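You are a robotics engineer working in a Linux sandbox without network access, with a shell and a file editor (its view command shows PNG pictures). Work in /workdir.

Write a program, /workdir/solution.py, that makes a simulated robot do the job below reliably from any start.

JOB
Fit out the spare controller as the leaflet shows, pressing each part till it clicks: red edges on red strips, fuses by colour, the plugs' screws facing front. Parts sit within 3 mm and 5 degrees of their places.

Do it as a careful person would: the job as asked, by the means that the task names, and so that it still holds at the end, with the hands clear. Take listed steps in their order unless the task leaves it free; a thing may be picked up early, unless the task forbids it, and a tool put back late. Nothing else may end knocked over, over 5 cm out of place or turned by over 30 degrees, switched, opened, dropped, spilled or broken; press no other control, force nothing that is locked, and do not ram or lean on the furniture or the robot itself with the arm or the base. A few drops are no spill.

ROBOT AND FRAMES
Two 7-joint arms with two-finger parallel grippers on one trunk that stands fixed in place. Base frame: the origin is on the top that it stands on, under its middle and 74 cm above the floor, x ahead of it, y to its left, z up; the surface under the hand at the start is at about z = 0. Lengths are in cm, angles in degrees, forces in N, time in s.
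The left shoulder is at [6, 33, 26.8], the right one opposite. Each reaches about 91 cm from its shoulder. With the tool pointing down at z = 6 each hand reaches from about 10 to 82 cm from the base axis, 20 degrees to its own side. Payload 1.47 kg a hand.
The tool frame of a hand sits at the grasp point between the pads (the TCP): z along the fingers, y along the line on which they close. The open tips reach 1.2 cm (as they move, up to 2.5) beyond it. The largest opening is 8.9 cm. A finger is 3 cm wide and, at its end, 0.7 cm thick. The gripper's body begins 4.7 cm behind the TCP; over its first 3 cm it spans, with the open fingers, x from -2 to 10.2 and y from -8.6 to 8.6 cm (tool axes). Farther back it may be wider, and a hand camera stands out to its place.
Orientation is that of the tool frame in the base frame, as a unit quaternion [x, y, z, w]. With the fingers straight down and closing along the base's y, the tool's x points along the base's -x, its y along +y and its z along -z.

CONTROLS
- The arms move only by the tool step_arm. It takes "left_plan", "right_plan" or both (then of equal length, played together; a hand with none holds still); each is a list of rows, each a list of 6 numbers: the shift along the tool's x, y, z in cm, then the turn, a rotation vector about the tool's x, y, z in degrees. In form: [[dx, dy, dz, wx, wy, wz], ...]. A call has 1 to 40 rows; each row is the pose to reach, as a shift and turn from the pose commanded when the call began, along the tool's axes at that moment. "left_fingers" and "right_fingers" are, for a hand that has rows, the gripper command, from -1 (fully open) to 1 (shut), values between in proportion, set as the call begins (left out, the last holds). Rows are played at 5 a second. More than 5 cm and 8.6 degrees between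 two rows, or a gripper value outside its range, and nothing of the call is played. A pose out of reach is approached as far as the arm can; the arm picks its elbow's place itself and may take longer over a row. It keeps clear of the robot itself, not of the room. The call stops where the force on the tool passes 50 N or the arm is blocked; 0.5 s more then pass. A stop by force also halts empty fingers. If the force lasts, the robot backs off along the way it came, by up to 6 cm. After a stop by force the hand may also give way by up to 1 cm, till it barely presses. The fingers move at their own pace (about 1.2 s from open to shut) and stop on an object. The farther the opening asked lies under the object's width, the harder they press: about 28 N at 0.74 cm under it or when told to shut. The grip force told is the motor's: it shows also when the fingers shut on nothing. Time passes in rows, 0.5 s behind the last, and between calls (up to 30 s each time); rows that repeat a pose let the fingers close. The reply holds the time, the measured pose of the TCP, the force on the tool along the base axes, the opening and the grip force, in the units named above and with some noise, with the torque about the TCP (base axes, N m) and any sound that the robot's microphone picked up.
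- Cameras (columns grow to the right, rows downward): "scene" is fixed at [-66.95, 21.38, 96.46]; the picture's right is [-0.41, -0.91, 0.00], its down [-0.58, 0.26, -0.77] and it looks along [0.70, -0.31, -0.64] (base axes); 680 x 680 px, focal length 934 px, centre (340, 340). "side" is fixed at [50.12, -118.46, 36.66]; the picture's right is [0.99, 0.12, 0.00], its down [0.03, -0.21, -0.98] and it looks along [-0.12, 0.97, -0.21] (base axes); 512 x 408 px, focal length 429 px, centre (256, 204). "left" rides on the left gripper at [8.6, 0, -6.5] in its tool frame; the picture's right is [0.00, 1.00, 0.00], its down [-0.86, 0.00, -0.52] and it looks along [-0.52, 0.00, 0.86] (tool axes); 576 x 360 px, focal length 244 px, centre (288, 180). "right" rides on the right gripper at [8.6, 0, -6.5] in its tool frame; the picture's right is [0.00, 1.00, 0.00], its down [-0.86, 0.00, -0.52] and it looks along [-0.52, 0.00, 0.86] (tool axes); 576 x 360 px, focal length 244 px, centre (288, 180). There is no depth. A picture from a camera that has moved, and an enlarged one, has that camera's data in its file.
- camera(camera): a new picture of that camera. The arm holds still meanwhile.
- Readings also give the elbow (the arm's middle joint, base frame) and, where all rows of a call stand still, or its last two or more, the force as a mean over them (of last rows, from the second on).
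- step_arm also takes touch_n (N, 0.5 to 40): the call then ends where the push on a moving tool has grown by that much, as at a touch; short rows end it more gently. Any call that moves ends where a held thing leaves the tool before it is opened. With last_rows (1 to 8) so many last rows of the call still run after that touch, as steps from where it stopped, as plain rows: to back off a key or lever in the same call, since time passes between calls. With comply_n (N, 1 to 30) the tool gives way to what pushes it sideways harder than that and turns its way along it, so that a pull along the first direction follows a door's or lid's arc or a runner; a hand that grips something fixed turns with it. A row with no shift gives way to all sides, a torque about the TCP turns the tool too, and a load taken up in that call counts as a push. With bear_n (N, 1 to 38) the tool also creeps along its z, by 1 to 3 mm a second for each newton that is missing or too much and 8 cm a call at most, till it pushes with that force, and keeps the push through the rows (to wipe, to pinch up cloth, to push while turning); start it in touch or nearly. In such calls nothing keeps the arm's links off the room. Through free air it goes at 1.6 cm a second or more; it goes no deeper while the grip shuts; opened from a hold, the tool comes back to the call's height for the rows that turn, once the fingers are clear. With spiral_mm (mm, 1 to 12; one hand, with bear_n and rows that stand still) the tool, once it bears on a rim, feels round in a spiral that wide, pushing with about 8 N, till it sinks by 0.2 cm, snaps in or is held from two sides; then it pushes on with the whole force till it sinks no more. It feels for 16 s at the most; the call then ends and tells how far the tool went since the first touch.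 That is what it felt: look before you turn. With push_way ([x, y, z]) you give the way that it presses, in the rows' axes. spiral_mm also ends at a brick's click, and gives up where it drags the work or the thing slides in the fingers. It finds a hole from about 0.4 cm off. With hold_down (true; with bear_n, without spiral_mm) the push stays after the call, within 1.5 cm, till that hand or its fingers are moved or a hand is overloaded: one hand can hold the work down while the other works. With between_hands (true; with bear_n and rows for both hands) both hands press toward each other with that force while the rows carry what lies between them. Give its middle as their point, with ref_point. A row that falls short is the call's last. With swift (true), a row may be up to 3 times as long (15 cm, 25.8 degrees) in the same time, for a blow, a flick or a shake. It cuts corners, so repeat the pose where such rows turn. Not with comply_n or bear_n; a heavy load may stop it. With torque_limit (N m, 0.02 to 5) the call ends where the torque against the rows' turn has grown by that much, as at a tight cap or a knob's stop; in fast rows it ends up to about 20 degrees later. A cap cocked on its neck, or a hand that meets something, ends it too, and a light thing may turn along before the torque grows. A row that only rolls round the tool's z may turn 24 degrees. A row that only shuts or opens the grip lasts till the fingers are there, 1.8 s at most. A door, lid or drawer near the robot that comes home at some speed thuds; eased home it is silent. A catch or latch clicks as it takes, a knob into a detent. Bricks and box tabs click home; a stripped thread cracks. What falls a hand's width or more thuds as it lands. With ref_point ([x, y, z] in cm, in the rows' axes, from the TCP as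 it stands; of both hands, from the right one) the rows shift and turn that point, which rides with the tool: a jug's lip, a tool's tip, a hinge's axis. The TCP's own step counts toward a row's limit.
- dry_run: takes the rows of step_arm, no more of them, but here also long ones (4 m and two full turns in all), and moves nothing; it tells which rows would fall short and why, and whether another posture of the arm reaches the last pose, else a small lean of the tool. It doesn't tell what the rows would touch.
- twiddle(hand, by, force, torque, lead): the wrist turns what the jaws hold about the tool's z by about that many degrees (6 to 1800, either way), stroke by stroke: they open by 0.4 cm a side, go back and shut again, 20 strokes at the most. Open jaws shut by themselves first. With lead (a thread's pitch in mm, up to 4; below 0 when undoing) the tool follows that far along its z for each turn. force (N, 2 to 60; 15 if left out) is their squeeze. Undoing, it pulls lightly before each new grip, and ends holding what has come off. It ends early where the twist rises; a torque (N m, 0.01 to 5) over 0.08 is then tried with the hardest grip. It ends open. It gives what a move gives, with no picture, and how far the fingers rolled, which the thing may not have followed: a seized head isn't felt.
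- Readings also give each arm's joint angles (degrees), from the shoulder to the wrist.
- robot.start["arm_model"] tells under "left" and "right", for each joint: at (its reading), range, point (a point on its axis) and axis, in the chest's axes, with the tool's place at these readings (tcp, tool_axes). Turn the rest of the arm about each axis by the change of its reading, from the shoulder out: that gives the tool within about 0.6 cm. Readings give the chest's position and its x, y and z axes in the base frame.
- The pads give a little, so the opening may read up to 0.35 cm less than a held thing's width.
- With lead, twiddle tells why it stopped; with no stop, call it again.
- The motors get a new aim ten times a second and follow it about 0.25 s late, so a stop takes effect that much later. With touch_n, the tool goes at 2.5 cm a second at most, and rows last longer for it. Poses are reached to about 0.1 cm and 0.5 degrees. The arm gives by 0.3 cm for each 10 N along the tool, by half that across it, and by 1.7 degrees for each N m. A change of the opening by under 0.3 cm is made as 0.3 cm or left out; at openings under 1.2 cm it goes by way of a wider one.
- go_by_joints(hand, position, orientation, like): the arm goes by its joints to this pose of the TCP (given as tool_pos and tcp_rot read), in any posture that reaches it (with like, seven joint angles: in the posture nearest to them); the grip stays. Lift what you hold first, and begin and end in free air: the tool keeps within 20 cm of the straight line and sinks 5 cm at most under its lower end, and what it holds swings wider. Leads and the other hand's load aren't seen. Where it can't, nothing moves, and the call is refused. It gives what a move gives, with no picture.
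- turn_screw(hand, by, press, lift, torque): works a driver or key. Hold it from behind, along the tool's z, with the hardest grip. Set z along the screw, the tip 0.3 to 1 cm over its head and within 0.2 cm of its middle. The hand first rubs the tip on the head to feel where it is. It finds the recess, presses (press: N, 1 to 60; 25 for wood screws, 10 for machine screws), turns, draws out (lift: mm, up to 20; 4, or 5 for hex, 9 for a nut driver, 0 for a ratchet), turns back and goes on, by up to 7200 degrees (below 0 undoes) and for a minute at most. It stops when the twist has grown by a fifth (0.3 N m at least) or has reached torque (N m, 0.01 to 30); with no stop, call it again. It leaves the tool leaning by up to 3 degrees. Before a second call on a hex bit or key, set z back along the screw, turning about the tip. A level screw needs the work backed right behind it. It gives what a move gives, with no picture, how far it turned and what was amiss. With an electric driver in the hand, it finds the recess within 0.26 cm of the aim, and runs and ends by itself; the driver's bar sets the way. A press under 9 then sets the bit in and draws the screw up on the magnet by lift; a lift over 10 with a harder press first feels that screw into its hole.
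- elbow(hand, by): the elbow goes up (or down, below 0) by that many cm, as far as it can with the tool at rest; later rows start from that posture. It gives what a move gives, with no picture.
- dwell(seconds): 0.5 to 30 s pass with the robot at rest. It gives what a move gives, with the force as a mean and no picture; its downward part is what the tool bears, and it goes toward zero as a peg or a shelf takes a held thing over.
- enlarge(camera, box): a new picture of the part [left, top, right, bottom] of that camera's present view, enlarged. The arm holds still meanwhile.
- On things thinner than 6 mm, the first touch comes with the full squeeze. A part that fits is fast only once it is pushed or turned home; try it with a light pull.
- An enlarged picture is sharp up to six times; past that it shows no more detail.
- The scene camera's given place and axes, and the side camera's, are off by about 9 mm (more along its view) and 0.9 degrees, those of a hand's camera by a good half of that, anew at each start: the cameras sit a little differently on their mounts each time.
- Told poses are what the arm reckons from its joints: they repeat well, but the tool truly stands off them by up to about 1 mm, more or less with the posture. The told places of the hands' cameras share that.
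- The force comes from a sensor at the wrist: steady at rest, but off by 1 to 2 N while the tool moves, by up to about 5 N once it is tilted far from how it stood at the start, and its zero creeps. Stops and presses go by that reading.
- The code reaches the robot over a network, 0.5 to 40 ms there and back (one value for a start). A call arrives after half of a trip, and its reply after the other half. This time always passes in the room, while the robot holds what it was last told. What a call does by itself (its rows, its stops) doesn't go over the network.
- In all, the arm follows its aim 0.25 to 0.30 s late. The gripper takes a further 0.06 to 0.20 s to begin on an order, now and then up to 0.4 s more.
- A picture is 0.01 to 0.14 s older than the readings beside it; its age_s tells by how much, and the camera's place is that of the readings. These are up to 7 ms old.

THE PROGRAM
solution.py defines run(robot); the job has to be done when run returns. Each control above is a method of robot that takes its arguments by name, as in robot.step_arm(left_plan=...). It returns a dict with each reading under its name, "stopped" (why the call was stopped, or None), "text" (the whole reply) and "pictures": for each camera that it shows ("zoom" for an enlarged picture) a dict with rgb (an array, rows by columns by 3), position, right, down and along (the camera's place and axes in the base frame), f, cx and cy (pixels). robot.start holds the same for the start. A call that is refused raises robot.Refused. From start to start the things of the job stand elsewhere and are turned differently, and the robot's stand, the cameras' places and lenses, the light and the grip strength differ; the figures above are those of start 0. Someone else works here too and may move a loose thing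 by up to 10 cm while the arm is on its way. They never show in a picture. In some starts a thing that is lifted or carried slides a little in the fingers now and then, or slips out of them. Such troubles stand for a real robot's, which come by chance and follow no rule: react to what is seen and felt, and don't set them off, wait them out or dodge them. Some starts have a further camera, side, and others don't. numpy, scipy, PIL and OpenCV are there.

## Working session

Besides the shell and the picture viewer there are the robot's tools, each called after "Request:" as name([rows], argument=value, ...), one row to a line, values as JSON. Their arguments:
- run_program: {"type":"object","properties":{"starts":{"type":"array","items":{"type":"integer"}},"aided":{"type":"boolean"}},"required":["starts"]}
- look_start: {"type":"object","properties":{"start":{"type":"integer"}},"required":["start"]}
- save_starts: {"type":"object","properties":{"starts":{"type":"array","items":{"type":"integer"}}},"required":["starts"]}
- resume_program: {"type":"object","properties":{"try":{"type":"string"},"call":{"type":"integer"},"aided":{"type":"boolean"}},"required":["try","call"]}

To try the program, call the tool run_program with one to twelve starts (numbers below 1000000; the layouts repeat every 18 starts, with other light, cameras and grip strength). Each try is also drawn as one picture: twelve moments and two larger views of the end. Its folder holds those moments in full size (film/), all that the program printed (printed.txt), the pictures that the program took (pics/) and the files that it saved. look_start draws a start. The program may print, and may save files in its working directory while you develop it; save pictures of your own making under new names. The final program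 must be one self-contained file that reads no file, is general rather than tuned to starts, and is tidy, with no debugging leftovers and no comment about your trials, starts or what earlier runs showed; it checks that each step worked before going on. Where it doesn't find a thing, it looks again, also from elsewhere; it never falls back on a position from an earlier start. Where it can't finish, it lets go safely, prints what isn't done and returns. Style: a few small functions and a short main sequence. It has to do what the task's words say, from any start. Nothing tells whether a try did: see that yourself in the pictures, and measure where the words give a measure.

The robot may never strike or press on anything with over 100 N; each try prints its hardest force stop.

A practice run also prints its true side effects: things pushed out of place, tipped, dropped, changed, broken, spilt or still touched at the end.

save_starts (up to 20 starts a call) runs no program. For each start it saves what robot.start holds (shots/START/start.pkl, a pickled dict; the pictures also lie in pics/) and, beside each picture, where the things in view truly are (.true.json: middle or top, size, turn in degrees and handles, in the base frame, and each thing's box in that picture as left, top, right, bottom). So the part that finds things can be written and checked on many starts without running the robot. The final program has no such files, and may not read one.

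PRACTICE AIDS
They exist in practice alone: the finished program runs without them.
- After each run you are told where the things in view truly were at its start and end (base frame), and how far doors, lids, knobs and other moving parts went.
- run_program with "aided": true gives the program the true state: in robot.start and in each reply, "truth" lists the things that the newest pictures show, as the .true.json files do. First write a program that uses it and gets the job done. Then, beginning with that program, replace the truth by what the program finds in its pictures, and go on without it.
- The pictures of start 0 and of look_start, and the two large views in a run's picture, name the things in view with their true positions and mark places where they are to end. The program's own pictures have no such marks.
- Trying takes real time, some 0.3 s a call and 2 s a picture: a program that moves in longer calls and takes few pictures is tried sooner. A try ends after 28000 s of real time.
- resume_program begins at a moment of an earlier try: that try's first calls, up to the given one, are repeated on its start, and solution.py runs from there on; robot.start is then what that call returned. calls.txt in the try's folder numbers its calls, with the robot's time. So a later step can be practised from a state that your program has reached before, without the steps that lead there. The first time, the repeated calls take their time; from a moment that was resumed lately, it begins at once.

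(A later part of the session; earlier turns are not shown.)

```bash
cd /workdir && cat src/a_geometry.py src/b_models.py src/b_parts.py src/c_arm.py
```

```text
"""Fits out the spare controller: drivers, processor, relay, fuses, plugs, fan bridge and fan.

Everything is modelled as coloured boxes. The hand cameras are calibrated on the controller, and a
part is located by fitting its model to enlarged pictures. A part that lies on its side is passed
from one hand to the other to bring it upright. Lengths are in cm, angles in degrees, and poses are
4 x 4 matrices in the base frame unless their name says otherwise.
"""
import collections
import functools
import itertools

import cv2
import numpy as np
from numpy.linalg import inv, norm
from scipy import ndimage
from scipy.optimize import least_squares
from scipy.spatial.transform import Rotation


class Trouble(Exception):
    """A step could not be planned, or its check failed."""


# ---------------------------------------------------------------- poses and boxes

def shift(x, y, z):
    pose = np.eye(4)
    pose[:3, 3] = x, y, z
    return pose


def twist(six):
    """The pose given by a shift and a rotation vector."""
    pose = shift(*six[:3])
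    pose[:3, :3] = Rotation.from_rotvec(six[3:], degrees=True).as_matrix()
    return pose


def untwist(pose):
    return np.r_[pose[:3, 3], Rotation.from_matrix(pose[:3, :3]).as_rotvec(degrees=True)]


def turn(axis, angle):
    return twist(angle * np.eye(6)[3 + "xyz".index(axis)])


def carry(pose, points):
    return points @ np.swapaxes(pose[..., :3, :3], -1, -2) + (pose[:3, 3] if pose.ndim == 2 else pose[:, None, :3, 3])


def heading(vector):
    return np.degrees(np.arctan2(vector[1], vector[0]))


PALETTE = dict(table=(135, 103, 72), red=(185, 50, 46), blue=(35, 80, 150), tray=(90, 150, 205),
               green=(65, 160, 95), pcb=(35, 90, 55), black=(42, 42, 42), white=(200, 200, 196),
               gold=(170, 135, 60), orange=(215, 115, 45), yellow=(212, 168, 42), metal=(170, 170, 168))
COLOURS = list(PALETTE)


def box(colour, x, y, dx, dy, bottom, top):
    return [(COLOURS.index(colour), x - dx / 2, y - dy / 2, bottom, x + dx / 2, y + dy / 2, top)]


def boxes(colour, xs, ys, dx, dy, bottom, top):
    return [box(colour, x, y, dx, dy, bottom, top)[0] for x in xs for y in ys]


def walls(colour, x, y, outer, inner, bottom, top):
    """Four walls round a rectangular hole."""
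    (ox, oy), (ix, iy) = outer, inner
    return (boxes(colour, x + BOTH * (ox + ix) / 4, [y], (ox - ix) / 2, oy, bottom, top)
            + boxes(colour, [x], y + BOTH * (oy + iy) / 4, ix, (oy - iy) / 2, bottom, top))


def row(count, pitch):
    return (np.arange(count) - (count - 1) / 2) * pitch


BOTH = row(2, 2)


class Model:
    """A rigid thing made of coloured boxes."""

    def __init__(self, pieces):
        pieces = np.array(pieces, float)
        self.colour, self.low, self.high = pieces[:, 0].astype(int), pieces[:, 1:4], pieces[:, 4:]
        self.middle = (self.low.min(0) + self.high.max(0)) / 2
        self.size = self.high.max(0) - self.low.min(0)
        self.corners = np.vstack([list(itertools.product(*zip(low, high))) for low, high in zip(self.low, self.high)])

    def hull(self):
        """One box round it all."""
        return Model([[0, *self.low.min(0), *self.high.max(0)]])

    def body(self):
        """The model without its pins and labels."""
        return Model(np.c_[self.colour, self.low, self.high][(self.high - self.low).min(1) > .1])

    @functools.lru_cache
    def skin(self, spacing):
        """Points on the faces of all boxes."""
        points = []
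        for low, high in zip(self.low, self.high):
            steps = [np.linspace(0, 1, int(np.ceil(length / spacing)) + 1) for length in high - low]
            grid = np.array(list(itertools.product(*steps)))
            points.append(low + grid[((grid == 0) | (grid == 1)).any(1)] * (high - low))
        return np.vstack(points)

    def lying(self, turned):
        """Its pose on the bench when turned in this way, with its middle over the origin."""
        return shift(*-carry(turned, self.middle)[:2], -carry(turned, self.corners)[:, 2].min()) @ turned

    def distance(self, points):
        """How far points lie outside the boxes (negative inside)."""
        best = np.full(points.shape[:-1], np.inf)
        for low, high in zip(self.low, self.high):
            out = np.maximum(low - points, points - high)
            best = np.minimum(best, norm(np.maximum(out, 0), axis=-1) + np.minimum(out.max(-1), 0))
        return best
# ---------------------------------------------------------------- the things of the job
# The controller's frame has x to the right and y to the back, as in the leaflet's view from above.
# A part's frame is turned like the controller's once the part is fitted, with z = 0 at its lowest point.

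PCB_TOP = 1.2
DRIVER_X = row(5, 2.8)
PLUG_X = {3: -5.6, 4: -0.8, 6: 5.0}
FUSE_X = dict(red=4.6, yellow=7.4)


def controller_model():
    z = PCB_TOP
    pieces = box("pcb", 0, 0, 17.3, 12.7, 0, z + .03) + walls("tray", 0, 0, (18, 13.4), (17.3, 12.7), 0, 1.58)
    pieces += boxes("tray", BOTH * 10.1, [0], 2.2, 2.4, 0, .4) + boxes("metal", DRIVER_X, [.8], .45, .45, z, 1.95)
    for colour, side in (("red", -1), ("black", 1)):
        pieces += boxes(colour, DRIVER_X + side * .635, [.8], .377, 2.144, z, 2.05)
        pieces += box(colour, -5.4, -4 + side * 1.27, 3.92, .377, z, 2.05)
        pieces += walls("black", .8 + side * .6, -4, (1.2, 2.1), (.135, 1.045), z, 2.2)
        pieces += walls("tray", side * 8.1, .8, (1.0, 4.19), (.44, 3.635), z, 2.2)
    for poles, x in PLUG_X.items():
        pieces += walls("green", x, 5, (poles * .508 + .19, 1.095), (poles * .508 - .125, .775), z, 2.1)
    for colour, x in FUSE_X.items():
        pieces += walls("black", x, -4, (.745, 2.09), (.14, 1.52), z, 2.09) + box(colour, x, -4, 1.935, 3.23, z, z + .035)
    return Model(pieces)


def driver_model():
    return Model(box("red", -.637, 0, .286, 2.03, .58, 1.0) + box("black", .637, 0, .286, 2.03, .58, .83)
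                 + box("white", .143, 0, 1.274, 2.03, .83, 1.0) + box("blue", 0, 0, .87, 1.3, 1.0, 2.29)
                 + boxes("gold", BOTH * .635, row(8, .254), .07, .07, 0, .58))


def processor_model():
    return Model(box("black", 0, 0, 4.99, 2.85, .84, 1.0) + box("red", 0, -1.27, 3.83, .33, .59, 1.01)
                 + box("black", 0, 1.27, 3.83, .26, .59, .84) + box("metal", .9, 0, 1.8, 1.6, 1.0, 1.3)
                 + box("metal", -2.25, 0, .69, .87, 1.0, 1.27) + boxes("gold", row(15, .254), BOTH * 1.27, .07, .07, 0, .59))


def relay_model():
    return Model(box("orange", 0, 0, 2.27, 1.72, .82, 3.19) + boxes("gold", BOTH * .6, BOTH * .3, .07, .36, 0, .82))


def fuse_model(colour):
    return Model(box(colour, 0, 0, .36, 1.78, .655, 1.71) + box(colour, 0, 0, .5, 1.88, 1.71, 1.885)
                 + boxes("metal", [0], BOTH * .46, .07, .517, 0, .655))


def plug_model(poles):
    length, xs = poles * .508, row(poles, .508)
    return Model(box("green", 0, 0, length - .015, 1.285, .78, 2.06) + box("green", 0, 0, length - .19, .7, 0, .78)
                 + boxes("metal", xs, [-.69], .28, .1, 1.3, 1.58) + boxes("black", xs, [.105], .32, .4, 2.0, 2.063))


def bridge_model():
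    return Model(boxes("white", BOTH * 8.1, [0], .37, 3.52, 0, 3.5) + boxes("white", BOTH * 7.8, [0], 1.02, 4.82, 3.5, 3.8)
                 + boxes("white", [0], BOTH * 1.98, 14.58, .86, 3.5, 3.8) + boxes("white", BOTH * 2.5, [0], 1.26, 3.1, 3.5, 3.8)
                 + walls("white", 0, 0, (4.68, 4.68), (4.08, 4.08), 3.8, 4.3))


def fan_model():
    return Model(box("black", 0, 0, 3.99, 3.99, 0, 1.48) + boxes("white", [0], [0], 1.45, .8, 1.48, 1.49)
                 + boxes("white", [0], [0], .8, 1.45, 1.48, 1.49))


CONTROLLER = controller_model()
LITTER = Model(box("table", 0, 0, 400, 400, -10, 4.4))     # the layer in which loose parts may lie
LEAFLET_HEIGHT, LEAFLET_SLOPE = 27, 1.95


# ---------------------------------------------------------------- the robot's own shape

DOWN = turn("y", 180)
CAMERA = np.array([[0, -.856, -.517, 8.62], [1, 0, 0, 0], [0, -.517, .856, -6.5], [0, 0, 0, 1]])
FULL_OPENING = 8.9
MAST = Model(box("black", 0, 0, 9.8, 6, 0, 9) + box("black", 0, 0, 6, 9.8, 0, 9) + box("black", 0, 0, 8, 8, 0, 9)
             + box("black", -2, 0, 18.5, 5.4, 8.5, 12) + box("black", -2, 0, 6, 4.4, 12, 40) + box("black", -6, 0, 10, 6, 40, 90))
PALM = Model(box("white", 0, 0, 6.4, 9, -8, -4) + box("white", 0, 0, 7.6, 10.4, -18, -8)
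             + box("black", -4.9, 0, 2.6, 3.6, -12.3, -8) + box("black", 8.9, 0, 3.4, 3.2, -10.2, -6.4))


def tip_length(opening):
    """How far the finger tips reach beyond the TCP; the linkage swings them forward as they shut."""
    return np.sqrt(5.5 ** 2 - (opening / 2 - .9) ** 2) - 3


@functools.lru_cache
def finger_model(opening, travel=0):
    """Both fingers; `travel` adds the room that each sweeps as it shuts."""
    half, tip = opening / 2, tip_length(opening)
    return Model(boxes("black", [0], BOTH * (half + .33 - travel / 2), 3.1, .66 + travel, tip - 4, tip)
                 + boxes("black", [0], BOTH * (half + 1), 1.6, .7, tip - 4, tip - .45)
                 + boxes("black", [0], BOTH * (half + 1.4), 3.1, 2.4, tip - 6.5, tip - 4)
                 + boxes("black", [0], BOTH * (half + 3.3), 1.4, 1.6, tip - 9, tip - 4.5))
# ---------------------------------------------------------------- parts and ways to hold them

class Grip:
    """The tool's pose in the part's frame, and the width that the fingers close on."""

    def __init__(self, tool, width, cost):
        self.tool, self.width, self.cost = tool, width, cost


def grip_at(axis, width, tip, lean, flip, cost):
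    """Fingers closing along the part's x or y, their tips at `tip`, leaning away from straight down."""
    tool = shift(*tip) @ turn("z", 90 * (axis == "x")) @ turn("y", lean) @ DOWN @ turn("z", 180 * flip)
    return Grip(tool @ shift(0, 0, -tip_length(width)), width, cost)


def top_grips(*ways):
    """Grips for fitting, from (axis, width, height of the tips), the best first."""
    return [grip_at(axis, width, (0, 0, height), 0, flip, k) for k, (axis, width, height) in enumerate(ways) for flip in (0, 1)]


def low_grips(ceiling, *ways, leans=(90, 105)):
    """Grips from the side or from below that leave the part free above `ceiling`, from (axis, width, reach past the middle)."""
    grips = []
    for (axis, width, reach), flip in itertools.product(ways, (0, 1)):
        grips.append(grip_at(axis, width, (0, 0, ceiling), 180, flip, 1))
        for side, lean in itertools.product(BOTH, leans):
            tip = turn("z", 90 * (axis == "x")) @ shift(-side * reach, 0, ceiling) @ turn("y", side * lean) @ shift(side * 1.55, 0, 0)
            grips.append(grip_at(axis, width, tip[:3, 3], side * lean, flip, (lean - leans[0]) / 10))
    return grips


class Part:
    """A part: its seat on the controller, how deep it goes in, its ways to lie on the bench and to be held."""

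    def __init__(self, name, colour, model, seat, depth, rests, top, low, symmetry=1, pad_x=0, span=0, pushes=(20, 24)):
        self.name, self.colour, self.model, self.depth, self.top, self.low = name, colour, model, depth, top, low
        self.pad = np.array([pad_x, 0, model.high[:, 2].max()])     # where finger tips may press on it ...
        self.span = span            # ... and how far apart
        self.pushes = pushes        # the forces with which it may be pressed while in the fingers
        self.seats = [shift(*seat) @ turn("z", 360 * k / symmetry) for k in range(symmetry)]
        self.rests = [model.lying(turn(axis, angle)) for axis, angle in rests]
        sizes = (model.high - model.low)[model.colour == COLOURS.index(colour)]
        self.area = (sizes * np.roll(sizes, 1, 1)).sum() / 2    # how much of its colour shows, on average
        self.fitted = False
        self.left_at = None         # its pose, if it was left loose in its socket


def part_list():
    """The parts in the leaflet's order."""
    upright, upturned, sides = [("x", 0)], [("x", 180)], [("x", -90), ("x", 90), ("y", -90), ("y", 90)]
    parts = [Part(f"stepper driver {k + 1}", "blue", driver_model(), (x, .8, 1.47), .58,
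                  [("y", -105), ("y", 105), ("x", -106), ("x", 106)] + upright + upturned,
                  top_grips(("y", 1.3, 1.15), ("y", 1.3, 1.5)), low_grips(1.2, ("y", 2.03, .5), ("x", 1.56, .7)))
             for k, x in enumerate(DRIVER_X)]
    parts.append(Part("processor board", "black", processor_model(), (-5.4, -4, 1.46), .59, upright + upturned,
                      top_grips(("x", 5.05, .42)), low_grips(1.1, ("y", 2.85, 0)), pad_x=-.4, span=3, pushes=()))
    parts.append(Part("relay", "orange", relay_model(), (.8, -4, 1.38), .82, sides[::2] + upright + upturned,
                      top_grips(("x", 2.27, 1.6), ("x", 2.27, 2.2), ("y", 1.72, 2.2)), low_grips(1.85, ("x", 2.27, .55), ("y", 1.72, .8)),
                      symmetry=2))
    for colour, x in FUSE_X.items():
        fuse = Part(f"{colour} fuse", colour, fuse_model(colour), (x, -4, 1.435), .655, [("y", -87)],
                    top_grips(("y", 1.85, .9), ("y", 1.85, 1.42), ("x", .5, .9)), low_grips(1.2, ("y", 1.8, .2), leans=[87]), symmetry=2)
        fuse.rests.append(shift(0, 0, .5))
        parts.append(fuse)
    for poles, x in PLUG_X.items():
        length = poles * .508
        parts.append(Part(f"{poles}-pole plug", "green", plug_model(poles), (x, 5, 1.32), .78, upright + sides + upturned,
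                          top_grips(("x", length, 1.05), ("x", length, 1.52), ("y", 1.3, 1.05)),
                          low_grips(1.27, ("x", length, .4), ("y", 1.3, length / 2 - .3))))
    by_deck = [grip_at("y", 4.82, (x, 0, 4.1), 180, flip, 1) for x in BOTH * 4.3 for flip in (0, 1)]
    by_deck += [Grip(shift(x, side * .9, 3.65) @ turn("x", side * 90) @ turn("z", flip) @ shift(0, 0, -tip_length(.3)), .3, 1)
                for x in BOTH * 4.8 for side in BOTH for flip in (0, 180)]
    parts.append(Part("fan bridge", "white", bridge_model(), (0, .8, 1.3), .9, upright + upturned + sides[:1],
                      top_grips(("y", 4.82, 3.15)), by_deck, symmetry=2, span=3.7))
    parts.append(Part("fan", "black", fan_model(), (0, .8, 5.1), .5, upright + upturned,
                      top_grips(("x", 3.99, .7), ("y", 3.99, .7)), low_grips(1.2, ("x", 3.99, 0), ("y", 3.99, 0)), symmetry=4))
    return parts
# ---------------------------------------------------------------- arms

LIFT = 7            # how far above a grip the hand arrives and leaves


class Chain:
    """Kinematics of one arm, for many postures at once."""

    def __init__(self, model, chest):
        self.at, self.axis = np.array(model["at"]), np.array(model["axis"])
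        self.low, self.high = np.array(model["range"]).T
        self.low[1] = -75                   # leaning back further, the arm may change its posture unasked
        self.hand = np.sign(self.axis[0, 2])    # the arms are mirror images
        self.point = np.array(model["point"]) + chest
< truncated lines 308-314 >
...3), degrees=True).as_matrix().reshape(-1, 7, 3, 3)
        links = np.tile(np.eye(4), (len(spin), 7, 1, 1))
        links[..., :3, :3], links[..., :3, 3] = spin, self.point - np.einsum("njab,jb->nja", spin, self.point)
        for joint in range(1, 7):
            links[:, joint] = links[:, joint - 1] @ links[:, joint]
        points, axes = (np.einsum("njab,jb->nja", links[..., :3, :3], v) for v in (self.point, self.axis))
        return links[:, 6] @ self.tool, points + links[..., :3, 3], axes

    def solve(self, goals, postures, relax=1.0, steps=30):
        """Damped least squares; while `relax` acts, the joints drift off their ends and the elbow keeps its swing."""
        q = np.array(postures, float)
        swing = q[:, 2].copy()
        for step in range(steps):
            tool, points, axes = self.forward(q)
            spin = Rotation.from_matrix(goals[..., :3, :3] @ tool[:, :3, :3].transpose(0, 2, 1)).as_rotvec()
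            error = np.c_[(goals[..., :3, 3] - tool[:, :3, 3]) / 30, spin][..., None]
            jt = np.concatenate([np.cross(axes, tool[:, None, :3, 3] - points) / 30, axes], 2)
            j = jt.transpose(0, 2, 1)
            pull = .6 * (np.clip(q, self.low + 25, self.high - 25) - q) + np.outer(swing - q[:, 2], np.eye(7)[2]) * .1
            pull = np.radians(pull)[..., None] * relax * (step < steps - 5)
            move = (pull + jt @ np.linalg.solve(j @ jt + 1e-3 * np.eye(6), error - j @ pull))[..., 0]
            q += np.degrees(move) / np.maximum(1, 2 * abs(move).max(1))[:, None]
            q[:, ::2] = (q[:, ::2] + 180) % 360 - 180 if relax else q[:, ::2]
            q[:, 1::2] = np.clip(q, self.low, self.high)[:, 1::2]
        return q, (norm(error[..., 0], axis=1) < 2e-3) & (self.leeway(q).min(1) > (7 if relax else 2))

    def leeway(self, postures):
        return np.minimum(postures - self.low, self.high - postures)

    def postures(self, goals):
        """Postures that reach the goals, and the number of the goal that each one reaches."""
        shapes = np.array([(0, 0, 0, 110, 0, 80, 0), (0, 0, 0, 110, 75, 50, 0), (-40, -20, 45, 150, 35, 50, 0),
                           (-75, -15, 65, 160, -148, -35, 0), (-75, 15, 80, 155, 148, -30, 0)])
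        shapes = np.vstack([shapes, shapes[1:] * [-1, 1, -1, 1, -1, 1, 1]])
        seeds = np.vstack([shapes + self.hand * heading(goal[:3, 3] - self.point[0]) * np.eye(7)[0] for goal in goals])
        index = np.repeat(np.arange(len(goals)), len(shapes))
        rolls = (inv(self.forward(seeds)[0]) @ np.array(goals)[index])[:, :2, :2]
        seeds[:, 6] = self.hand * np.degrees(np.arctan2(rolls[:, 1, 0] - rolls[:, 0, 1], rolls[:, 0, 0] + rolls[:, 1, 1]))
        q, solved = self.solve(np.array(goals)[index], seeds)
        return q[solved], index[solved]

    def balls(self, postures):
        """Tool poses, and centres and radii of balls that cover the arm from the shoulder to the wrist."""
        tool, p, axes = self.forward(postures)
        spans = [(0, 2, (.2, .45, .7, .9), 7.5), (3, 4, (.15, .3, .45), 7.5), (3, 4, (.6, .8, 1), 6), (4, 6, (.35,), 6)]
        balls = [(p[:, joint] + side * reach * axes[:, joint], radius) for joint, reach, radius in ((1, 5, 7), (3, 7, 7)) for side in BOTH]
        balls += [(p[:, a] + t * (p[:, b] - p[:, a]), radius) for a, b, ts, radius in spans for t in ts]
        balls += [(p[:, 6] - 8 * tool[:, :3, 2], 5.5)]
        return tool, np.stack([centre for centre, _ in balls], 1), np.array([radius for _, radius in balls])


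class Arm:
    """One arm with its gripper and camera."""

    def __init__(self, cell, side):
        self.cell, self.side = cell, side
        self.chain = Chain(cell.state["arm_model"][side], cell.state["chest position"])
        self.base = self.chain.point[0] * [1, 1, 0]
        self.target = self.pose     # the pose last commanded, from which rows count
        self.mount = np.eye(4)      # how the camera sits off its told place
        self.balance = None         # gains that take out the camera's colour cast
        self.part = None            # what the fingers hold ...
        self.held = None            # ... and its pose in the tool frame

    def read(self, name):
        return np.array(self.cell.state[f"{self.side}_{name}"])

    @property
    def other(self):
        return next(arm for arm in self.cell.arms if arm is not self)

    @property
    def joints(self):
        return self.read("joint angles")

    @property
    def opening(self):
        return float(self.read("opening"))

    @property
    def pose(self):
        pose = shift(*self.read("tool_pos"))
        pose[:3, :3] = Rotation.from_quat(self.read("tcp_rot")).as_matrix()
        return pose

    def clearance(self, postures, obstacles, other=None, opening=None):
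        """For each posture, the least distance to the obstacles, the arms' bases and the other arm (in posture `other`)."""
        tool, centres, radii = self.chain.balls(postures)
        shape = [PALM.skin(4), finger_model(opening or self.opening).skin(3.5)]
        if self.part:
            shape.append(carry(self.held, self.part.model.hull.skin(3)))
        points = np.concatenate([carry(tool, np.vstack(shape)), centres], 1)
        pad = np.r_[np.zeros(points.shape[1] - len(radii)), radii]
        gaps = [model.distance(carry(inv(pose), points)) - pad for model, pose in obstacles]
        for arm in self.cell.arms:
            column = norm(points - np.clip(points, arm.base, arm.chain.point[0]), axis=-1) - 5.3 - pad
            gaps.append(column if arm is not self else np.delete(column, np.s_[-len(radii):-5], 1))
        gaps += [np.delete(norm(points - centres[:, [k]], axis=-1) - 6 - pad, np.s_[-len(radii):-2], 1) for k in (0, 1, 4, 5)]
        if other is not False:
            tool, centres, radii = self.other.chain.balls(self.other.joints if other is None else other)
            gaps += [norm(points - centres[:, [k]], axis=-1) - radius - pad for k, radius in enumerate(radii)]
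            gaps += [model.distance(carry(inv(tool), points)) - pad for model in (PALM, finger_model(self.other.opening))]
        return np.min([gap.min(1) for gap in gaps], 0)

    def route(self, goal):
        """Postures to pass on a clear way to the goal posture, or None."""
        start, obstacles = self.joints, self.cell.obstacles()
        ends = self.clearance([start, goal], obstacles) - .3

        def clear(a, b):
            steps = np.linspace(a, b, int(abs(b - a).max() / 4) + 3)
            margin = np.min([end + abs(steps - q).max(1) / 15 for end, q in zip(ends, (start, goal))], 0)
            return (self.clearance(steps, obstacles) > np.minimum(margin, 2)).all()

        if clear(start, goal):
            return [goal]
        spread = np.random.default_rng(0).normal(size=(240, 7)) * np.linspace(.2, 1.4, 240)[:, None]
        middles = start + np.resize([.5, .2, .8], 240)[:, None] * (goal - start)
        vias = np.clip(middles + spread * [35, 25, 15, 25, 25, 30, 50], self.chain.low + 15, self.chain.high - 15)
        vias = vias[self.clearance(vias, obstacles) > 3]
        firsts, lasts = [], []
        for via in vias[np.argsort(norm(vias - start, axis=1) + norm(vias - goal, axis=1))][:60]:
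            there, on = clear(start, via), clear(via, goal)
            if there and on:
                return [via, goal]
            firsts, lasts = firsts + [via] * int(there), lasts + [via] * int(on)
        return next(([a, b, goal] for a in firsts[:6] for b in lasts[:6] if clear(a, b)), None)

    def swing(self, posture):
        """Goes straight to a posture by the joints, in halves where the tool's way bows much. False if it ends elsewhere."""
        start = self.joints
        tools = self.chain.forward(np.linspace(start, posture, 9))[0]
        if norm((tools - np.linspace(tools[0], tools[-1], 9))[:, :3, 3], axis=1).max() < 6:
            try:
                reply = self.cell.call("go_by_joints", hand=self.side, position=tools[-1, :3, 3].tolist(), like=posture.tolist(),
                                       orientation=Rotation.from_matrix(tools[-1, :3, :3]).as_quat().tolist())
                self.target = self.pose if reply["stopped"] else tools[-1]
                self.cell.check_hold(reply)
                if reply["stopped"]:
                    raise Trouble(f"the {self.side} arm met something on its way")
                miss, lean = self.joints - posture, np.radians(posture[1])
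                miss[[0, 2]] = miss[0] + miss[2] * np.cos(lean), miss[2] * np.sin(lean)     # these joints line up at no lean
                if abs(miss).max() > 25: dev.P('FLIP', self.side, start, posture, self.joints)  # dev
                return abs(miss).max() < 30
            except self.cell.robot.Refused:
                dev.P('REFUSED', self.side, start, posture)  # dev
                if abs(posture - start).max() < 12:
                    return False
        return self.swing((start + posture) / 2) and self.swing(posture)

    def travel(self, posture):
        """Goes to a posture by a clear way. False if it can't."""
        for _ in range(3):
            vias = self.route(posture)
            if vias is None:
                break
            if all(self.swing(via) for via in vias):
                return True
        return False

    def strain(self, postures):
        """How cramped postures are."""
        ends = np.maximum(0, 25 - self.chain.leeway(postures)).sum(1)
        return (abs(postures[:, 2]) + np.maximum(0, abs(postures[:, 4]) - 90) + ends * 3) / 70

    def options(self, goals, costs=0, margin=1.5, other=None, opening=None):
        """The clear ways to stand at the goals, as (cost, number of the goal, posture), the cheapest first."""
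        q, index = self.chain.postures(goals)
        if not len(q):
            return []
        room = self.clearance(q, self.cell.obstacles(), other, opening)
        cost = self.strain(q) + abs(q - self.joints).max(1) / 150 + np.resize(costs, len(goals))[index] + np.maximum(0, 3 - room) / 4
        cost += self.cell.random.random(len(q)) * self.cell.setbacks
        return [(cost[k], index[k], q[k]) for k in np.argsort(cost) if room[k] > margin]

    def can_advance(self, posture, goal, opening):
        """Whether the tool can go on from a posture to a goal close by."""
        q, solved = self.chain.solve(goal, [posture], relax=0, steps=8)
        return solved[0] and self.clearance(q, self.cell.tall, False, opening)[0] > .4

    def park(self, other=None):
        """Goes high up and near its own base, well clear of the other arm (in posture `other`). False if it can't."""
        now, shapes = self.joints, ((-48, 128, 100), (-42, 100, 120), (-35, 60, 80))
        spots = np.array([(bearing, lean, 0, elbow, 0, wrist, np.clip(now[6], -90, 90))
                          for lean, elbow, wrist in shapes for bearing in (-15, -45, 15, 0, 40, -80, -120)])
        room, away = self.clearance(spots, self.cell.obstacles(), other), abs(spots - now).max(1)
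        cost = np.where(away < 3, -9, np.arange(len(spots)) * .13 + away / 100) + np.maximum(0, 10 - room) / 3
        return any(away[k] < 3 or self.travel(spots[k]) for k in np.argsort(cost + 99 * (room < .8))[:8] if room[k] > .8)

    def go(self, posture):
        """Sends the other arm out of the way and goes to a posture. False if it can't."""
        return (self.other.park(posture) or self.park() and self.other.park(posture)) and self.travel(posture)

    def step(self, rows, **options):
        reply = self.cell.call("step_arm", **{self.side + "_plan": np.array(rows, float).tolist()}, **options)
        goal = self.target @ twist(rows[-1])
        lag = untwist(inv(goal) @ self.pose)
        if "bear_n" in options or norm(lag[:2]) > .25 or norm(lag[3:]) > 1.5:
            self.target = self.pose
        else:
            self.target = goal @ shift(0, 0, lag[2] * bool(reply["stopped"] or abs(lag[2]) > .25))
        self.cell.check_hold(reply)
        return reply

    def move(self, goal, pace=2.5, **options):
        """Moves the tool in a straight line, by `pace` cm a row at the most. False if it doesn't get there."""
        way = untwist(inv(self.target) @ goal)
        count = int(np.clip(np.ceil(max(norm(way[:3]) / pace, norm(way[3:]) / 7)), 1, 39))
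        reply = self.step([way * min(1, (k + 1) / count) for k in range(count + 1)], **options)
        return not reply["stopped"] and norm((goal - self.pose)[:3, 3]) < .3

    def line_up(self, goal):
        """Moves to a pose in free air, and nudges the tool till its sticky joints have it there."""
        self.move(goal)
        for _ in range(4):
            miss = (goal - self.pose)[:3, 3]
            if norm(miss[:2]) > .035:
                self.move(shift(*miss * .8) @ self.target)
        self.target = self.pose

    def fingers(self, opening):
        self.step([[0] * 6], **{self.side + "_fingers": float(np.clip(1 - 2 * opening / FULL_OPENING, -1, 1))})

    def rise(self, height=LIFT):
        self.move(shift(0, 0, height) @ self.target, pace=1.5)

    def enlarged(self, middle, share):
        """An enlarged picture of a share of the view's width; its middle is given in shares of the view, too."""
        frame, half = np.array(self.cell.start["pictures"][self.side]["rgb"].shape[1::-1]), np.clip(share, 1 / 6, 1) / 2
        middle = np.clip(middle, half, 1 - half)
        corners = np.r_[(middle - half) * frame, (middle + half) * frame].round().astype(int).tolist()
        return View(self.cell.call("enlarge", camera=self.side, box=corners)["pictures"]["zoom"], self)

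    def picture(self, target=None, width=None):
        """A picture from this hand; with a target, enlarged to show `width` cm round it."""
        if target is None:
            return View(self.cell.call("camera", camera=self.side)["pictures"][self.side], self)
        lens = self.cell.start["pictures"][self.side]
        x, y, depth = carry(inv(self.pose @ CAMERA @ self.mount), np.array(target, float))
        scale = lens["f"] / depth / np.array(lens["rgb"].shape[1::-1])
        return self.enlarged(.5 + scale * [x, y], width * scale[1])

    def aim(self, target, distance, elevations, bearings=range(0, 360, 30), rolls=(0,), drawback=lambda camera: 0):
        """Points the camera at a target. A bearing is the way it looks, seen from above; the first elevation is preferred.

        `drawback` adds to the cost of a camera's pose. False if the hand can't get there.
        """
        angles = list(itertools.product(elevations, bearings, rolls))
        cameras = [shift(*target) @ turn("z", bearing + 90) @ turn("x", 90 + elevation) @ shift(0, 0, -distance) @ turn("z", roll)
                   for elevation, bearing, roll in angles]
        costs = [abs(angle[0] - elevations[0]) / 8 + drawback(camera) for angle, camera in zip(angles, cameras)]
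        return any(self.travel(posture) for _, _, posture in self.options(cameras @ inv(CAMERA @ self.mount), costs)[:8])
```

```bash
cd /workdir && cat src/e_cell.py src/h_handling.py
```

```text
# ---------------------------------------------------------------- the bench

Sighting = collections.namedtuple("Sighting", "colour place area")
BENCH = np.moveaxis(np.mgrid[0:70, -60:60, 0:1][..., 0], 0, -1).astype(float)


class Cell:
    """The robot and what it knows of the bench."""

    def __init__(self, robot):
        self.robot, self.start, self.state = robot, robot.start, dict(robot.start)
        self.arms = [Arm(self, side) for side in ("left", "right")]
        self.parts = part_list()
        self.board = None                   # the controller's pose
        self.tall = [(MAST, np.eye(4))]     # tall things, as (model, pose)
        self.room = None                    # for each point of BENCH, how far round it the bench lay bare
        self.reference = None               # a picture of the controller from before the present part was handled
        self.sightings = []                 # patches that may be parts
        self.clicked = False                # whether the present part was heard to click
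        self.setbacks = 0                   # failed attempts at the present part; they make the plans vary
        self.random = np.random.default_rng(0)

    def call(self, name, **arguments):
        reply = getattr(self.robot, name)(**arguments)
        self.state.update(reply)
        self.clicked |= any(line.startswith("heard") and ("snap" in line or "click" in line) for line in reply["text"].splitlines())
        dev.trace(name, arguments, reply)  # dev
        return reply

    def check_hold(self, reply):
        for arm in self.arms:
            if arm.part and (arm.opening < .15 or f"({arm.side} hand): the held thing left" in reply["text"]):
                part, arm.part = arm.part, None
                self.expect(part, arm.pose[:3, 3])
                raise Trouble(f"the {part.name} slipped out of the fingers")

    def assembly(self):
        """The controller and the parts fitted so far, as (model, pose)."""
        return [(CONTROLLER, self.board)] + [(part.model, self.board @ part.seats[0]) for part in self.parts if part.fitted]

    def obstacles(self):
        """What a travelling arm keeps clear of."""
        fitted = [(model.hull, pose) for model, pose in self.assembly()[-2:]] if self.board is not None else []
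        return [(LITTER, np.eye(4)), *self.tall, *fitted]

    def floor(self, margin=0):
        """A function that gives the height of the bench or the assembly under points, with all boxes widened by a margin."""
        corners = np.vstack([carry(inv(self.board) @ pose, model.corners) for model, pose in self.assembly()]).reshape(-1, 8, 3)
        low, high = corners.min(1) - margin, corners.max(1) + [margin, margin, 0]

        def height(points):
            x, y, _ = carry(inv(self.board), points).T[..., None]
            return (high[:, 2] * ((x > low[:, 0]) & (x < high[:, 0]) & (y > low[:, 1]) & (y < high[:, 1]))).max(1)

        return height

    def off_controller(self, place):
        """How far a place lies beside the controller."""
        return CONTROLLER.distance(carry(inv(self.board), np.r_[place[:2], 1]))

    def expect(self, part, place):
        self.sightings.append(Sighting(part.colour, np.r_[place[:2], 1], part.area))

    def forget(self, place, reach=2):
        self.sightings = [sighting for sighting in self.sightings if norm((sighting.place - place)[:2]) > reach]
# ---------------------------------------------------------------- picking, passing and fitting

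STILL = [[0] * 6]


def tilt(tool):
    return np.degrees(np.arccos(np.clip(-tool[2, 2], -1, 1)))


def backed(tool, height):
    """The tool drawn back along its fingers till it is that much higher."""
    return tool @ shift(0, 0, height / tool[2, 2])


def measure(arm, part, pose, spread, views, at_controller):
    """A part's pose, within `spread` along and about the tool's axes: as the first picture shows it, or against the controller."""
    cell, model, pivot = arm.cell, part.model, arm.pose
    pivot[:3, 3] = carry(pose, model.middle)
    hands = [(finger_model(arm.opening), arm.pose) for arm in cell.arms]

    def about(values):
        return pivot @ twist(values) @ inv(pivot)

    def sights(values):
        slide, *errors = values.reshape(-1, 6)
        listed = []
        for view, error in zip(views, errors):
            eye = inv(view.pose) @ about(error)
            part, fingers = (model, eye @ about(slide) @ pose), [(m, eye @ about(slide * [0, 1, 0, 0, 0, 0]) @ p) for m, p in hands]
            board, *fitted = [(m, eye @ p) for m, p in cell.assembly()]
            listed.append((view, *part, fingers + [board, *fitted] * at_controller))
            listed += [(view, *board, [part, *fingers, *fitted])] * at_controller
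        return listed

    looseness = [[.12] * 3 + [.15] * 3 if at_controller or k else [.01] * 6 for k in range(len(views))]
    values, shares = fit(sights, np.r_[spread, np.ravel(looseness)], (30, 18, 10, 5, 3, 3))
    dev.P('track', values.reshape(-1, 6).round(2).tolist(), shares)  # dev
    dev.overlay(sights(values), outline, 'track')  # dev
    return about(values[:6]) @ pose if shares[0] > .3 else None


def track(arm, views, at_controller=False):
    """Brings up to date where the held part sits in the fingers."""
    pose = measure(arm, arm.part, arm.pose @ arm.held, [.3, .15, .15, 1.5, 4, 1.5], views, at_controller)
    if pose is None:
        raise Trouble(f"the {arm.part.name} isn't where it should be in the fingers")
    arm.held = inv(arm.pose) @ pose
    if len(arm.part.seats) == 1:
        margin = facing(views, arm.part.model, pose, [(finger_model(hand.opening), hand.pose) for hand in arm.cell.arms] + arm.cell.assembly())
        dev.P('facing', arm.part.name, len(views), at_controller, '%.3f' % margin)  # dev
        if margin < -.15 and at_controller:
            arm.held = arm.held @ turn("z", 180)
            raise Trouble(f"the {arm.part.name} faces the wrong way")


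def fitting_ways(arm, part, held):
    """The ways for a hand to stand over the part's seat, as (cost, the tool's pose once the part is in, posture)."""
    goals = [arm.cell.board @ seat @ inv(held) for seat in part.seats]
    ways = arm.options([shift(0, 0, 5.2) @ goal for goal in goals], margin=.8, other=False, opening=3)
    return [(cost, goals[k], q) for cost, k, q in ways[:6] if arm.can_advance(q, goals[k], 4)]


def hands_gap(giver, giver_width, taker, taker_width):
    """The room between the fingers of two hands in these poses; 0 if the grippers' bodies come close."""
    one, two = [(PALM, finger_model(round(width + 1.2, 1), .6)) for width in (giver_width, taker_width)]
    gaps = [[a.distance(carry(inv(giver) @ taker, b.skin(1.5 if b is PALM else .4))).min() for a in one] for b in two]
    return gaps[1][1] * (min(gaps[0] + gaps[1][:1]) > .8)


def taking_grips(giver, part, held, width, gap=.35):
    """The grips by which the other hand can take a part over and fit it, as (cost, grip)."""
    grips = [grip for grip in part.top if hands_gap(inv(held), width, grip.tool @ shift(0, 0, -.25), grip.width) > gap]
    ways = [(grip, fitting_ways(giver.other, part, inv(grip.tool))) for grip in grips]
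    return sorted(((grip.cost + way[0][0], grip) for grip, way in ways if way), key=lambda pair: pair[0])


def finger_room(cell, tool, width, cluttered):
    """How much wider than the part the fingers have room to be on the bench; 0 if too little."""
    for spare in (1.4, 1, .6):
        points = carry(tool, np.vstack([finger_model(round(width + spare, 1), spare / 2 - .2).skin(.35), PALM.skin(1.5)]))
        low = points[points[:, 2] < 7]
        touches = (all(shape.distance(carry(inv(pose), low + [0, 0, .16])).min() < .12 for shape in (model.hull, model)) for model, pose in cell.assembly())
        if low[:, 2].min() > -.3 and not cluttered(low) and not any(touches):
            return spare
    return 0


def pinch(model, tips):
    """The middle and width of what fingers close on, with their tips at a pose in the model's frame, and a cost; or None.

    It costs to cover little of the part, to bear on pins, and to close on a width that a small error would change.
    """
    def between_pads(shape, margin):
        x, y, z = carry(inv(tips), shape.skin(.15)).T
        return y[(abs(x) < 1.55 + margin) & (z < margin)]

    surely, maybe = between_pads(model.body, -.12), between_pads(model, .12)
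    if not len(surely) or not 1 < np.ptp(maybe) < FULL_OPENING - 2 or np.ptp(maybe) - np.ptp(surely) > .75:
        return None
    cost = 3 * (1 - len(surely) / len(model.body.skin(.15))) + 3 * (np.ptp(maybe) - np.ptp(surely) > .2)
    return (maybe.max() + maybe.min()) / 2, np.ptp(maybe), cost


def loose_grips(cell, part, pose):
    """Grips that only serve to shift a part, the best first: across any fairly level axis, askew, leaning, off its middle or high up."""
    middle, corners, floor, grips = carry(pose, part.model.middle), carry(pose, part.model.corners), cell.floor(.15), []
    usual = [abs(grip.tool[:3, 1]).argmax() for grip in part.top + part.low]
    slopes = np.degrees(np.arcsin(np.clip(pose[2, :3], -1, 1)))
    for axis, skew, cant, lean in itertools.product(np.flatnonzero(abs(slopes) < 37), row(5, 18), row(3, 15), row(9, 13)):
        level = shift(*middle[:2], 0) @ turn("z", heading(pose[:3, axis]) + 90 + skew)
        slant = turn("x", cant - slopes[axis]) @ turn("y", lean) @ DOWN
        span = round(min(np.ptp(corners @ (level @ slant)[:3, 1]), FULL_OPENING - 2) + .6, 1)
        fingers = finger_model(span, .1).skin(.35) - [0, 0, tip_length(span)]
        for aside in row(11, .36):
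            tips = level @ shift(aside, 0, 0) @ slant
            points = carry(tips, fingers[fingers[:, 2] > -3])
            lowest = (floor(points) - points[:, 2]).max()
            for lift in {max(lowest, height - points[:, 2].min()) for height in (middle[2] - .8, corners[:, 2].max() - .9)}:
                pads = inv(pose) @ shift(0, 0, lift) @ tips
                centre, width, cost = pinch(part.model, pads) or (0, 0, 0)
                cost += tilt(tips) / 25 + abs(cant) / 10 + abs(skew) / 15 + abs(aside) / 3 + (axis not in usual)
                grips += [Grip(pads @ shift(0, centre, -tip_length(width)) @ turn("z", flip), width, cost) for flip in (0, 180) if width]
    return sorted(grips, key=lambda grip: grip.cost + cell.random.random() * cell.setbacks)


def picking_ways(cell, part, pose, cluttered, grips):
    """The ways to pick a part up by one of the grips, as (cost, arm, grip, opening, posture), the best first."""
    spares = [finger_room(cell, pose @ grip.tool, grip.width, cluttered) for grip in grips]
    roomy = [(grip, grip.width + spare, grip.cost + 2 * (1.4 - spare)) for grip, spare in zip(grips, spares) if spare]
    if not roomy:
        return []
    (grips, openings, costs), ways = zip(*roomy), []
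    for arm in cell.arms:
        postures = {}
        for cost, k, q in arm.options([backed(pose @ grip.tool, LIFT) for grip in grips], costs, .8, False, min(openings)):
            if k not in postures and len(postures) < 8 and arm.can_advance(q, pose @ grips[k].tool, openings[k]):
                postures[k] = cost, q
        for k, (cost, q) in postures.items():
            grip, held = grips[k], inv(grips[k].tool)
            onward = fitting_ways(arm, part, held) if grip in part.top else taking_grips(arm, part, held, grip.width) if grip in part.low else [[0]]
            ways += [(cost + way[0], arm, grip, openings[k], q) for way in onward[:1]]
    return sorted(ways, key=lambda way: way[0])


def grasp(arm, part, pose, grip):
    """From above the grip, checks that the part is still there, goes down, shuts the fingers on it and lifts it."""
    arm.move(backed(pose @ grip.tool, 4.5))
    view = arm.picture(carry(pose, part.model.middle), 1.5 + 1.5 * norm(part.model.size))
    dev.keep(view, 'hover', part=part.name, pose=pose)  # dev
    others = [(finger_model(arm.opening), arm.pose), *arm.cell.assembly()]
    seen, share = settle([view], part.model, pose, [.2, .2, .03, 1, 1, 3], others, (20, 10, 5, 3, 3))
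    dev.P('hover', arm.side, untwist(inv(pose) @ seen).round(2), 'share %.2f' % share, 'tilt %.0f' % tilt(arm.pose))  # dev
    if share < .33:
        raise Trouble(f"the {part.name} is no longer where it was")
    corners = carry(seen @ grip.tool, finger_model(grip.width).corners)
    lowest = (corners[:, 2] - np.minimum(arm.cell.floor()(corners), PCB_TOP)).min()
    tool = shift(0, 0, max(0, -lowest)) @ seen @ grip.tool
    arm.line_up(backed(tool, 2.5))
    if lowest < .12:
        arm.move(backed(tool, -.35), pace=.25, touch_n=2)
        dev.P('table at', carry(arm.pose, finger_model(arm.opening).corners)[:, 2].min())  # dev
        arm.move(shift(0, 0, .07) @ arm.target)
    else:
        arm.move(tool, pace=.5, touch_n=4)
    if norm((tool - arm.pose)[:3, 3]) > .4:
        raise Trouble(f"the fingers met something beside the {part.name}")
    loose = grip not in part.top + part.low
    leeway = .35 * grip.width if loose else .3
    arm.fingers(grip.width - leeway - .5)
    dev.P('grasp', arm.opening, grip.width, arm.read('finger_force'), arm.read('wrist_force'))  # dev
    if abs(arm.opening - grip.width + .1) > leeway:
        arm.fingers(grip.width + .7)
        raise Trouble(f"the fingers missed the {part.name}")
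    arm.fingers(0)
    held = inv(arm.pose) @ seen
    if loose and not arm.move(backed(arm.target, 1), pace=.4, touch_n=8):
        arm.fingers(grip.width + .7)
        raise Trouble(f"the {part.name} is caught")
    arm.part, arm.held = part, held
    arm.cell.forget(carry(seen, part.model.middle))
    arm.move(backed(tool, LIFT), pace=1.5)


def free_places(cell, radius):
    """Places on the bench, handy for both arms, that lay bare that far round."""
    room, places = cell.room[::3, ::3].ravel(), BENCH[::3, ::3].reshape(-1, 3)
    for sighting in cell.sightings:
        room = np.minimum(room, norm(places - sighting.place, axis=1) - 1)
    room = np.minimum(room, np.min([model.distance(carry(inv(pose), places + [0, 0, 10])) - 5 for model, pose in cell.tall], 0))
    awkward = sum(abs(norm(places - hand.base, axis=1) - 42) ** 2 / 200 for hand in cell.arms) + np.maximum(0, radius + 3 - room)
    return [places[k] for k in np.argsort(awkward) if room[k] > radius][:12]


def put_down(arm, former=None):
    """Sets the held part down on a free place: lying as in its former pose, or else as suits the hand."""
    cell, part = arm.cell, arm.part
    rests = part.rests if former is None else [part.model.lying(former)]
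    tool = min((rest @ inv(arm.held) for rest in rests), key=tilt)
    radius = norm(part.model.size[:2]) / 2 + 2.5
    for place in free_places(cell, radius):
        goals = [shift(*place) @ turn("z", angle) @ tool for angle in range(0, 360, 30)]
        ways = arm.options([shift(0, 0, LIFT) @ goal for goal in goals], other=False)
        goal = next((goals[k] for _, k, q in ways[:6] if arm.can_advance(q, goals[k], arm.opening + 1.5) and arm.go(q)), None)
        if goal is None:
            continue
        view = arm.picture()
        disc = place + np.array([p for p in itertools.product(row(9, radius / 4), row(9, radius / 4), [0]) if norm(p) <= radius])
        hand = [(m, inv(view.pose) @ p) for m, p in ((finger_model(arm.opening), arm.pose), (part.model.hull, arm.pose @ arm.held))]
        shown = cast(hand, view.rays(view.project(disc)))[0] > 100
        dev.P('put down', place, (view.lookup(~view.bench, disc) & shown).sum(), shown.sum())  # dev
        if (view.lookup(~view.bench, disc) & shown).sum() > 4:
            continue
        arm.move(shift(0, 0, 2) @ goal)
        arm.move(shift(0, 0, -.7) @ goal, pace=.3, touch_n=2.5)
        arm.part = None
        arm.fingers(min(arm.opening + 1.5, FULL_OPENING))
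        arm.move(backed(arm.target, LIFT), pace=1.5)
        cell.expect(part, place)
        return
    raise Trouble(f"there is no place to put the {part.name} down")


def take(part, pose, ways):
    """Picks the part up in the first of the ways that a hand can get to. Returns that arm and its grip, or None."""
    dev.P('ways', ['%.1f %s %s %.1f' % (c, a.side[0], 'top' if g in part.top else 'low' if g in part.low else 'loose', o - g.width) for c, a, g, o, q in ways][:4])  # dev
    for _, arm, grip, opening, posture in ways[:8]:
        arm.fingers(opening)
        if arm.go(posture):
            grasp(arm, part, pose, grip)
            return arm, grip
    return None, None


def relocate(cell, part, pose, cluttered):
    """Moves a part to a free place."""
    grips = loose_grips(cell, part, pose)
    for first in range(0, len(grips), 200):
        arm, _ = take(part, pose, picking_ways(cell, part, pose, cluttered, grips[first:first + 200]))
        if arm:
            return put_down(arm, pose)
    raise Trouble(f"no hand can get at the {part.name}")


def pick(cell, part):
    """Picks the part up so that it can be fitted; if it lies badly for that, moves it to a better place first."""
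    for _ in range(4):
        pose, cluttered = locate(cell, part)
        grips = [grip for grip in part.top + part.low if tilt(pose @ grip.tool) < 33]
        arm, grip = take(part, pose, picking_ways(cell, part, pose, cluttered, grips))
        if arm:
            return arm if grip in part.top else hand_over(arm)
        relocate(cell, part, pose, cluttered)
    raise Trouble(f"the {part.name} doesn't come to lie well")


def meetings(giver, grip):
    """Postures in which the hands can pass the held part, as (cost, giver's posture, taker's posture), the best first."""
    cell, taker, rng = giver.cell, giver.other, np.random.default_rng(0)
    poses = np.tile(np.eye(4), (6000, 1, 1))
    poses[:, :3, :3] = Rotation.from_quat(rng.normal(size=(6000, 4))).as_matrix()
    poses[:, :3, 3] = rng.uniform((18, -22, 10), (42, 22, 16), (6000, 3))
    costs = np.maximum(0, 16 - norm(poses[:, :2, 3] - cell.board[:2, 3], axis=1)) / 8 + poses[:, 2, 3] / 10
    tools = poses @ inv(giver.held), poses @ grip.tool @ shift(0, 0, -3.5)
    for arm, tool in zip((giver, taker), tools):
        easy = tool[:, :3, 3] - arm.base - [0, 0, 45]
        costs += 3 * (1 - (tool[:, :3, 2] * easy).sum(1) / norm(easy, axis=1))
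    found = []
    for chosen in np.argsort(costs)[:160].reshape(4, -1):
        for cost, k, q in giver.options(tools[0][chosen], costs[chosen], 2, other=False):
            if len(found) < 4 and all(chosen[k] != way[3] for way in found):
                found += [(cost + extra, q, p, chosen[k]) for extra, _, p in taker.options([tools[1][chosen[k]]], other=q, opening=grip.width + 1.2)[:1]
                          if taker.can_advance(p, poses[chosen[k]] @ grip.tool, 4)]
        if found:
            break
    return sorted(found, key=lambda way: way[0])


def hand_over(giver):
    """Passes the held part to the other hand, which takes it by its top; returns that arm."""
    taker, part, width = giver.other, giver.part, giver.opening
    for _, grip in taking_grips(giver, part, giver.held, width) or taking_grips(giver, part, giver.held, width, .2):
        taker.fingers(grip.width + 1.2)
        if any(giver.go(q) and taker.travel(p) for _, q, p, _ in meetings(giver, grip)):
            break
    else:
        raise Trouble(f"the hands find no way to pass the {part.name}")
    middle = carry(giver.pose @ giver.held, part.model.middle)
    track(giver, [arm.picture(middle, 2.5 + norm(part.model.size)) for arm in (taker, giver)])
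    shallower = [grip.tool @ shift(0, 0, -back) for back in (0, .1, .2, .3, .4)]
    tool = next((tool for tool in shallower if hands_gap(inv(giver.held), width, tool, grip.width) > .18), None)
    if tool is None:
        raise Trouble(f"too little of the {part.name} stands out of the fingers")
    pose = giver.pose @ giver.held
    taker.move(pose @ tool @ shift(0, 0, -1.6))
    taker.move(pose @ tool, pace=.4, touch_n=3)
    if norm((pose @ tool - taker.pose)[:3, 3]) > .25:
        raise Trouble("the hands met")
    held = inv(taker.pose) @ pose
    taker.fingers(0)
    dev.P('take', taker.opening, grip.width, taker.read('wrist_force'), giver.read('wrist_force'), untwist(inv(grip.tool) @ tool))  # dev
    if abs(taker.opening - grip.width + .1) > .3:
        raise Trouble(f"the other hand missed the {part.name}")
    taker.part, taker.held, giver.part = part, held, None
    giver.fingers(width + 1.2)
    giver.move(giver.target @ shift(0, 0, -6), pace=1.5)
    return taker
```

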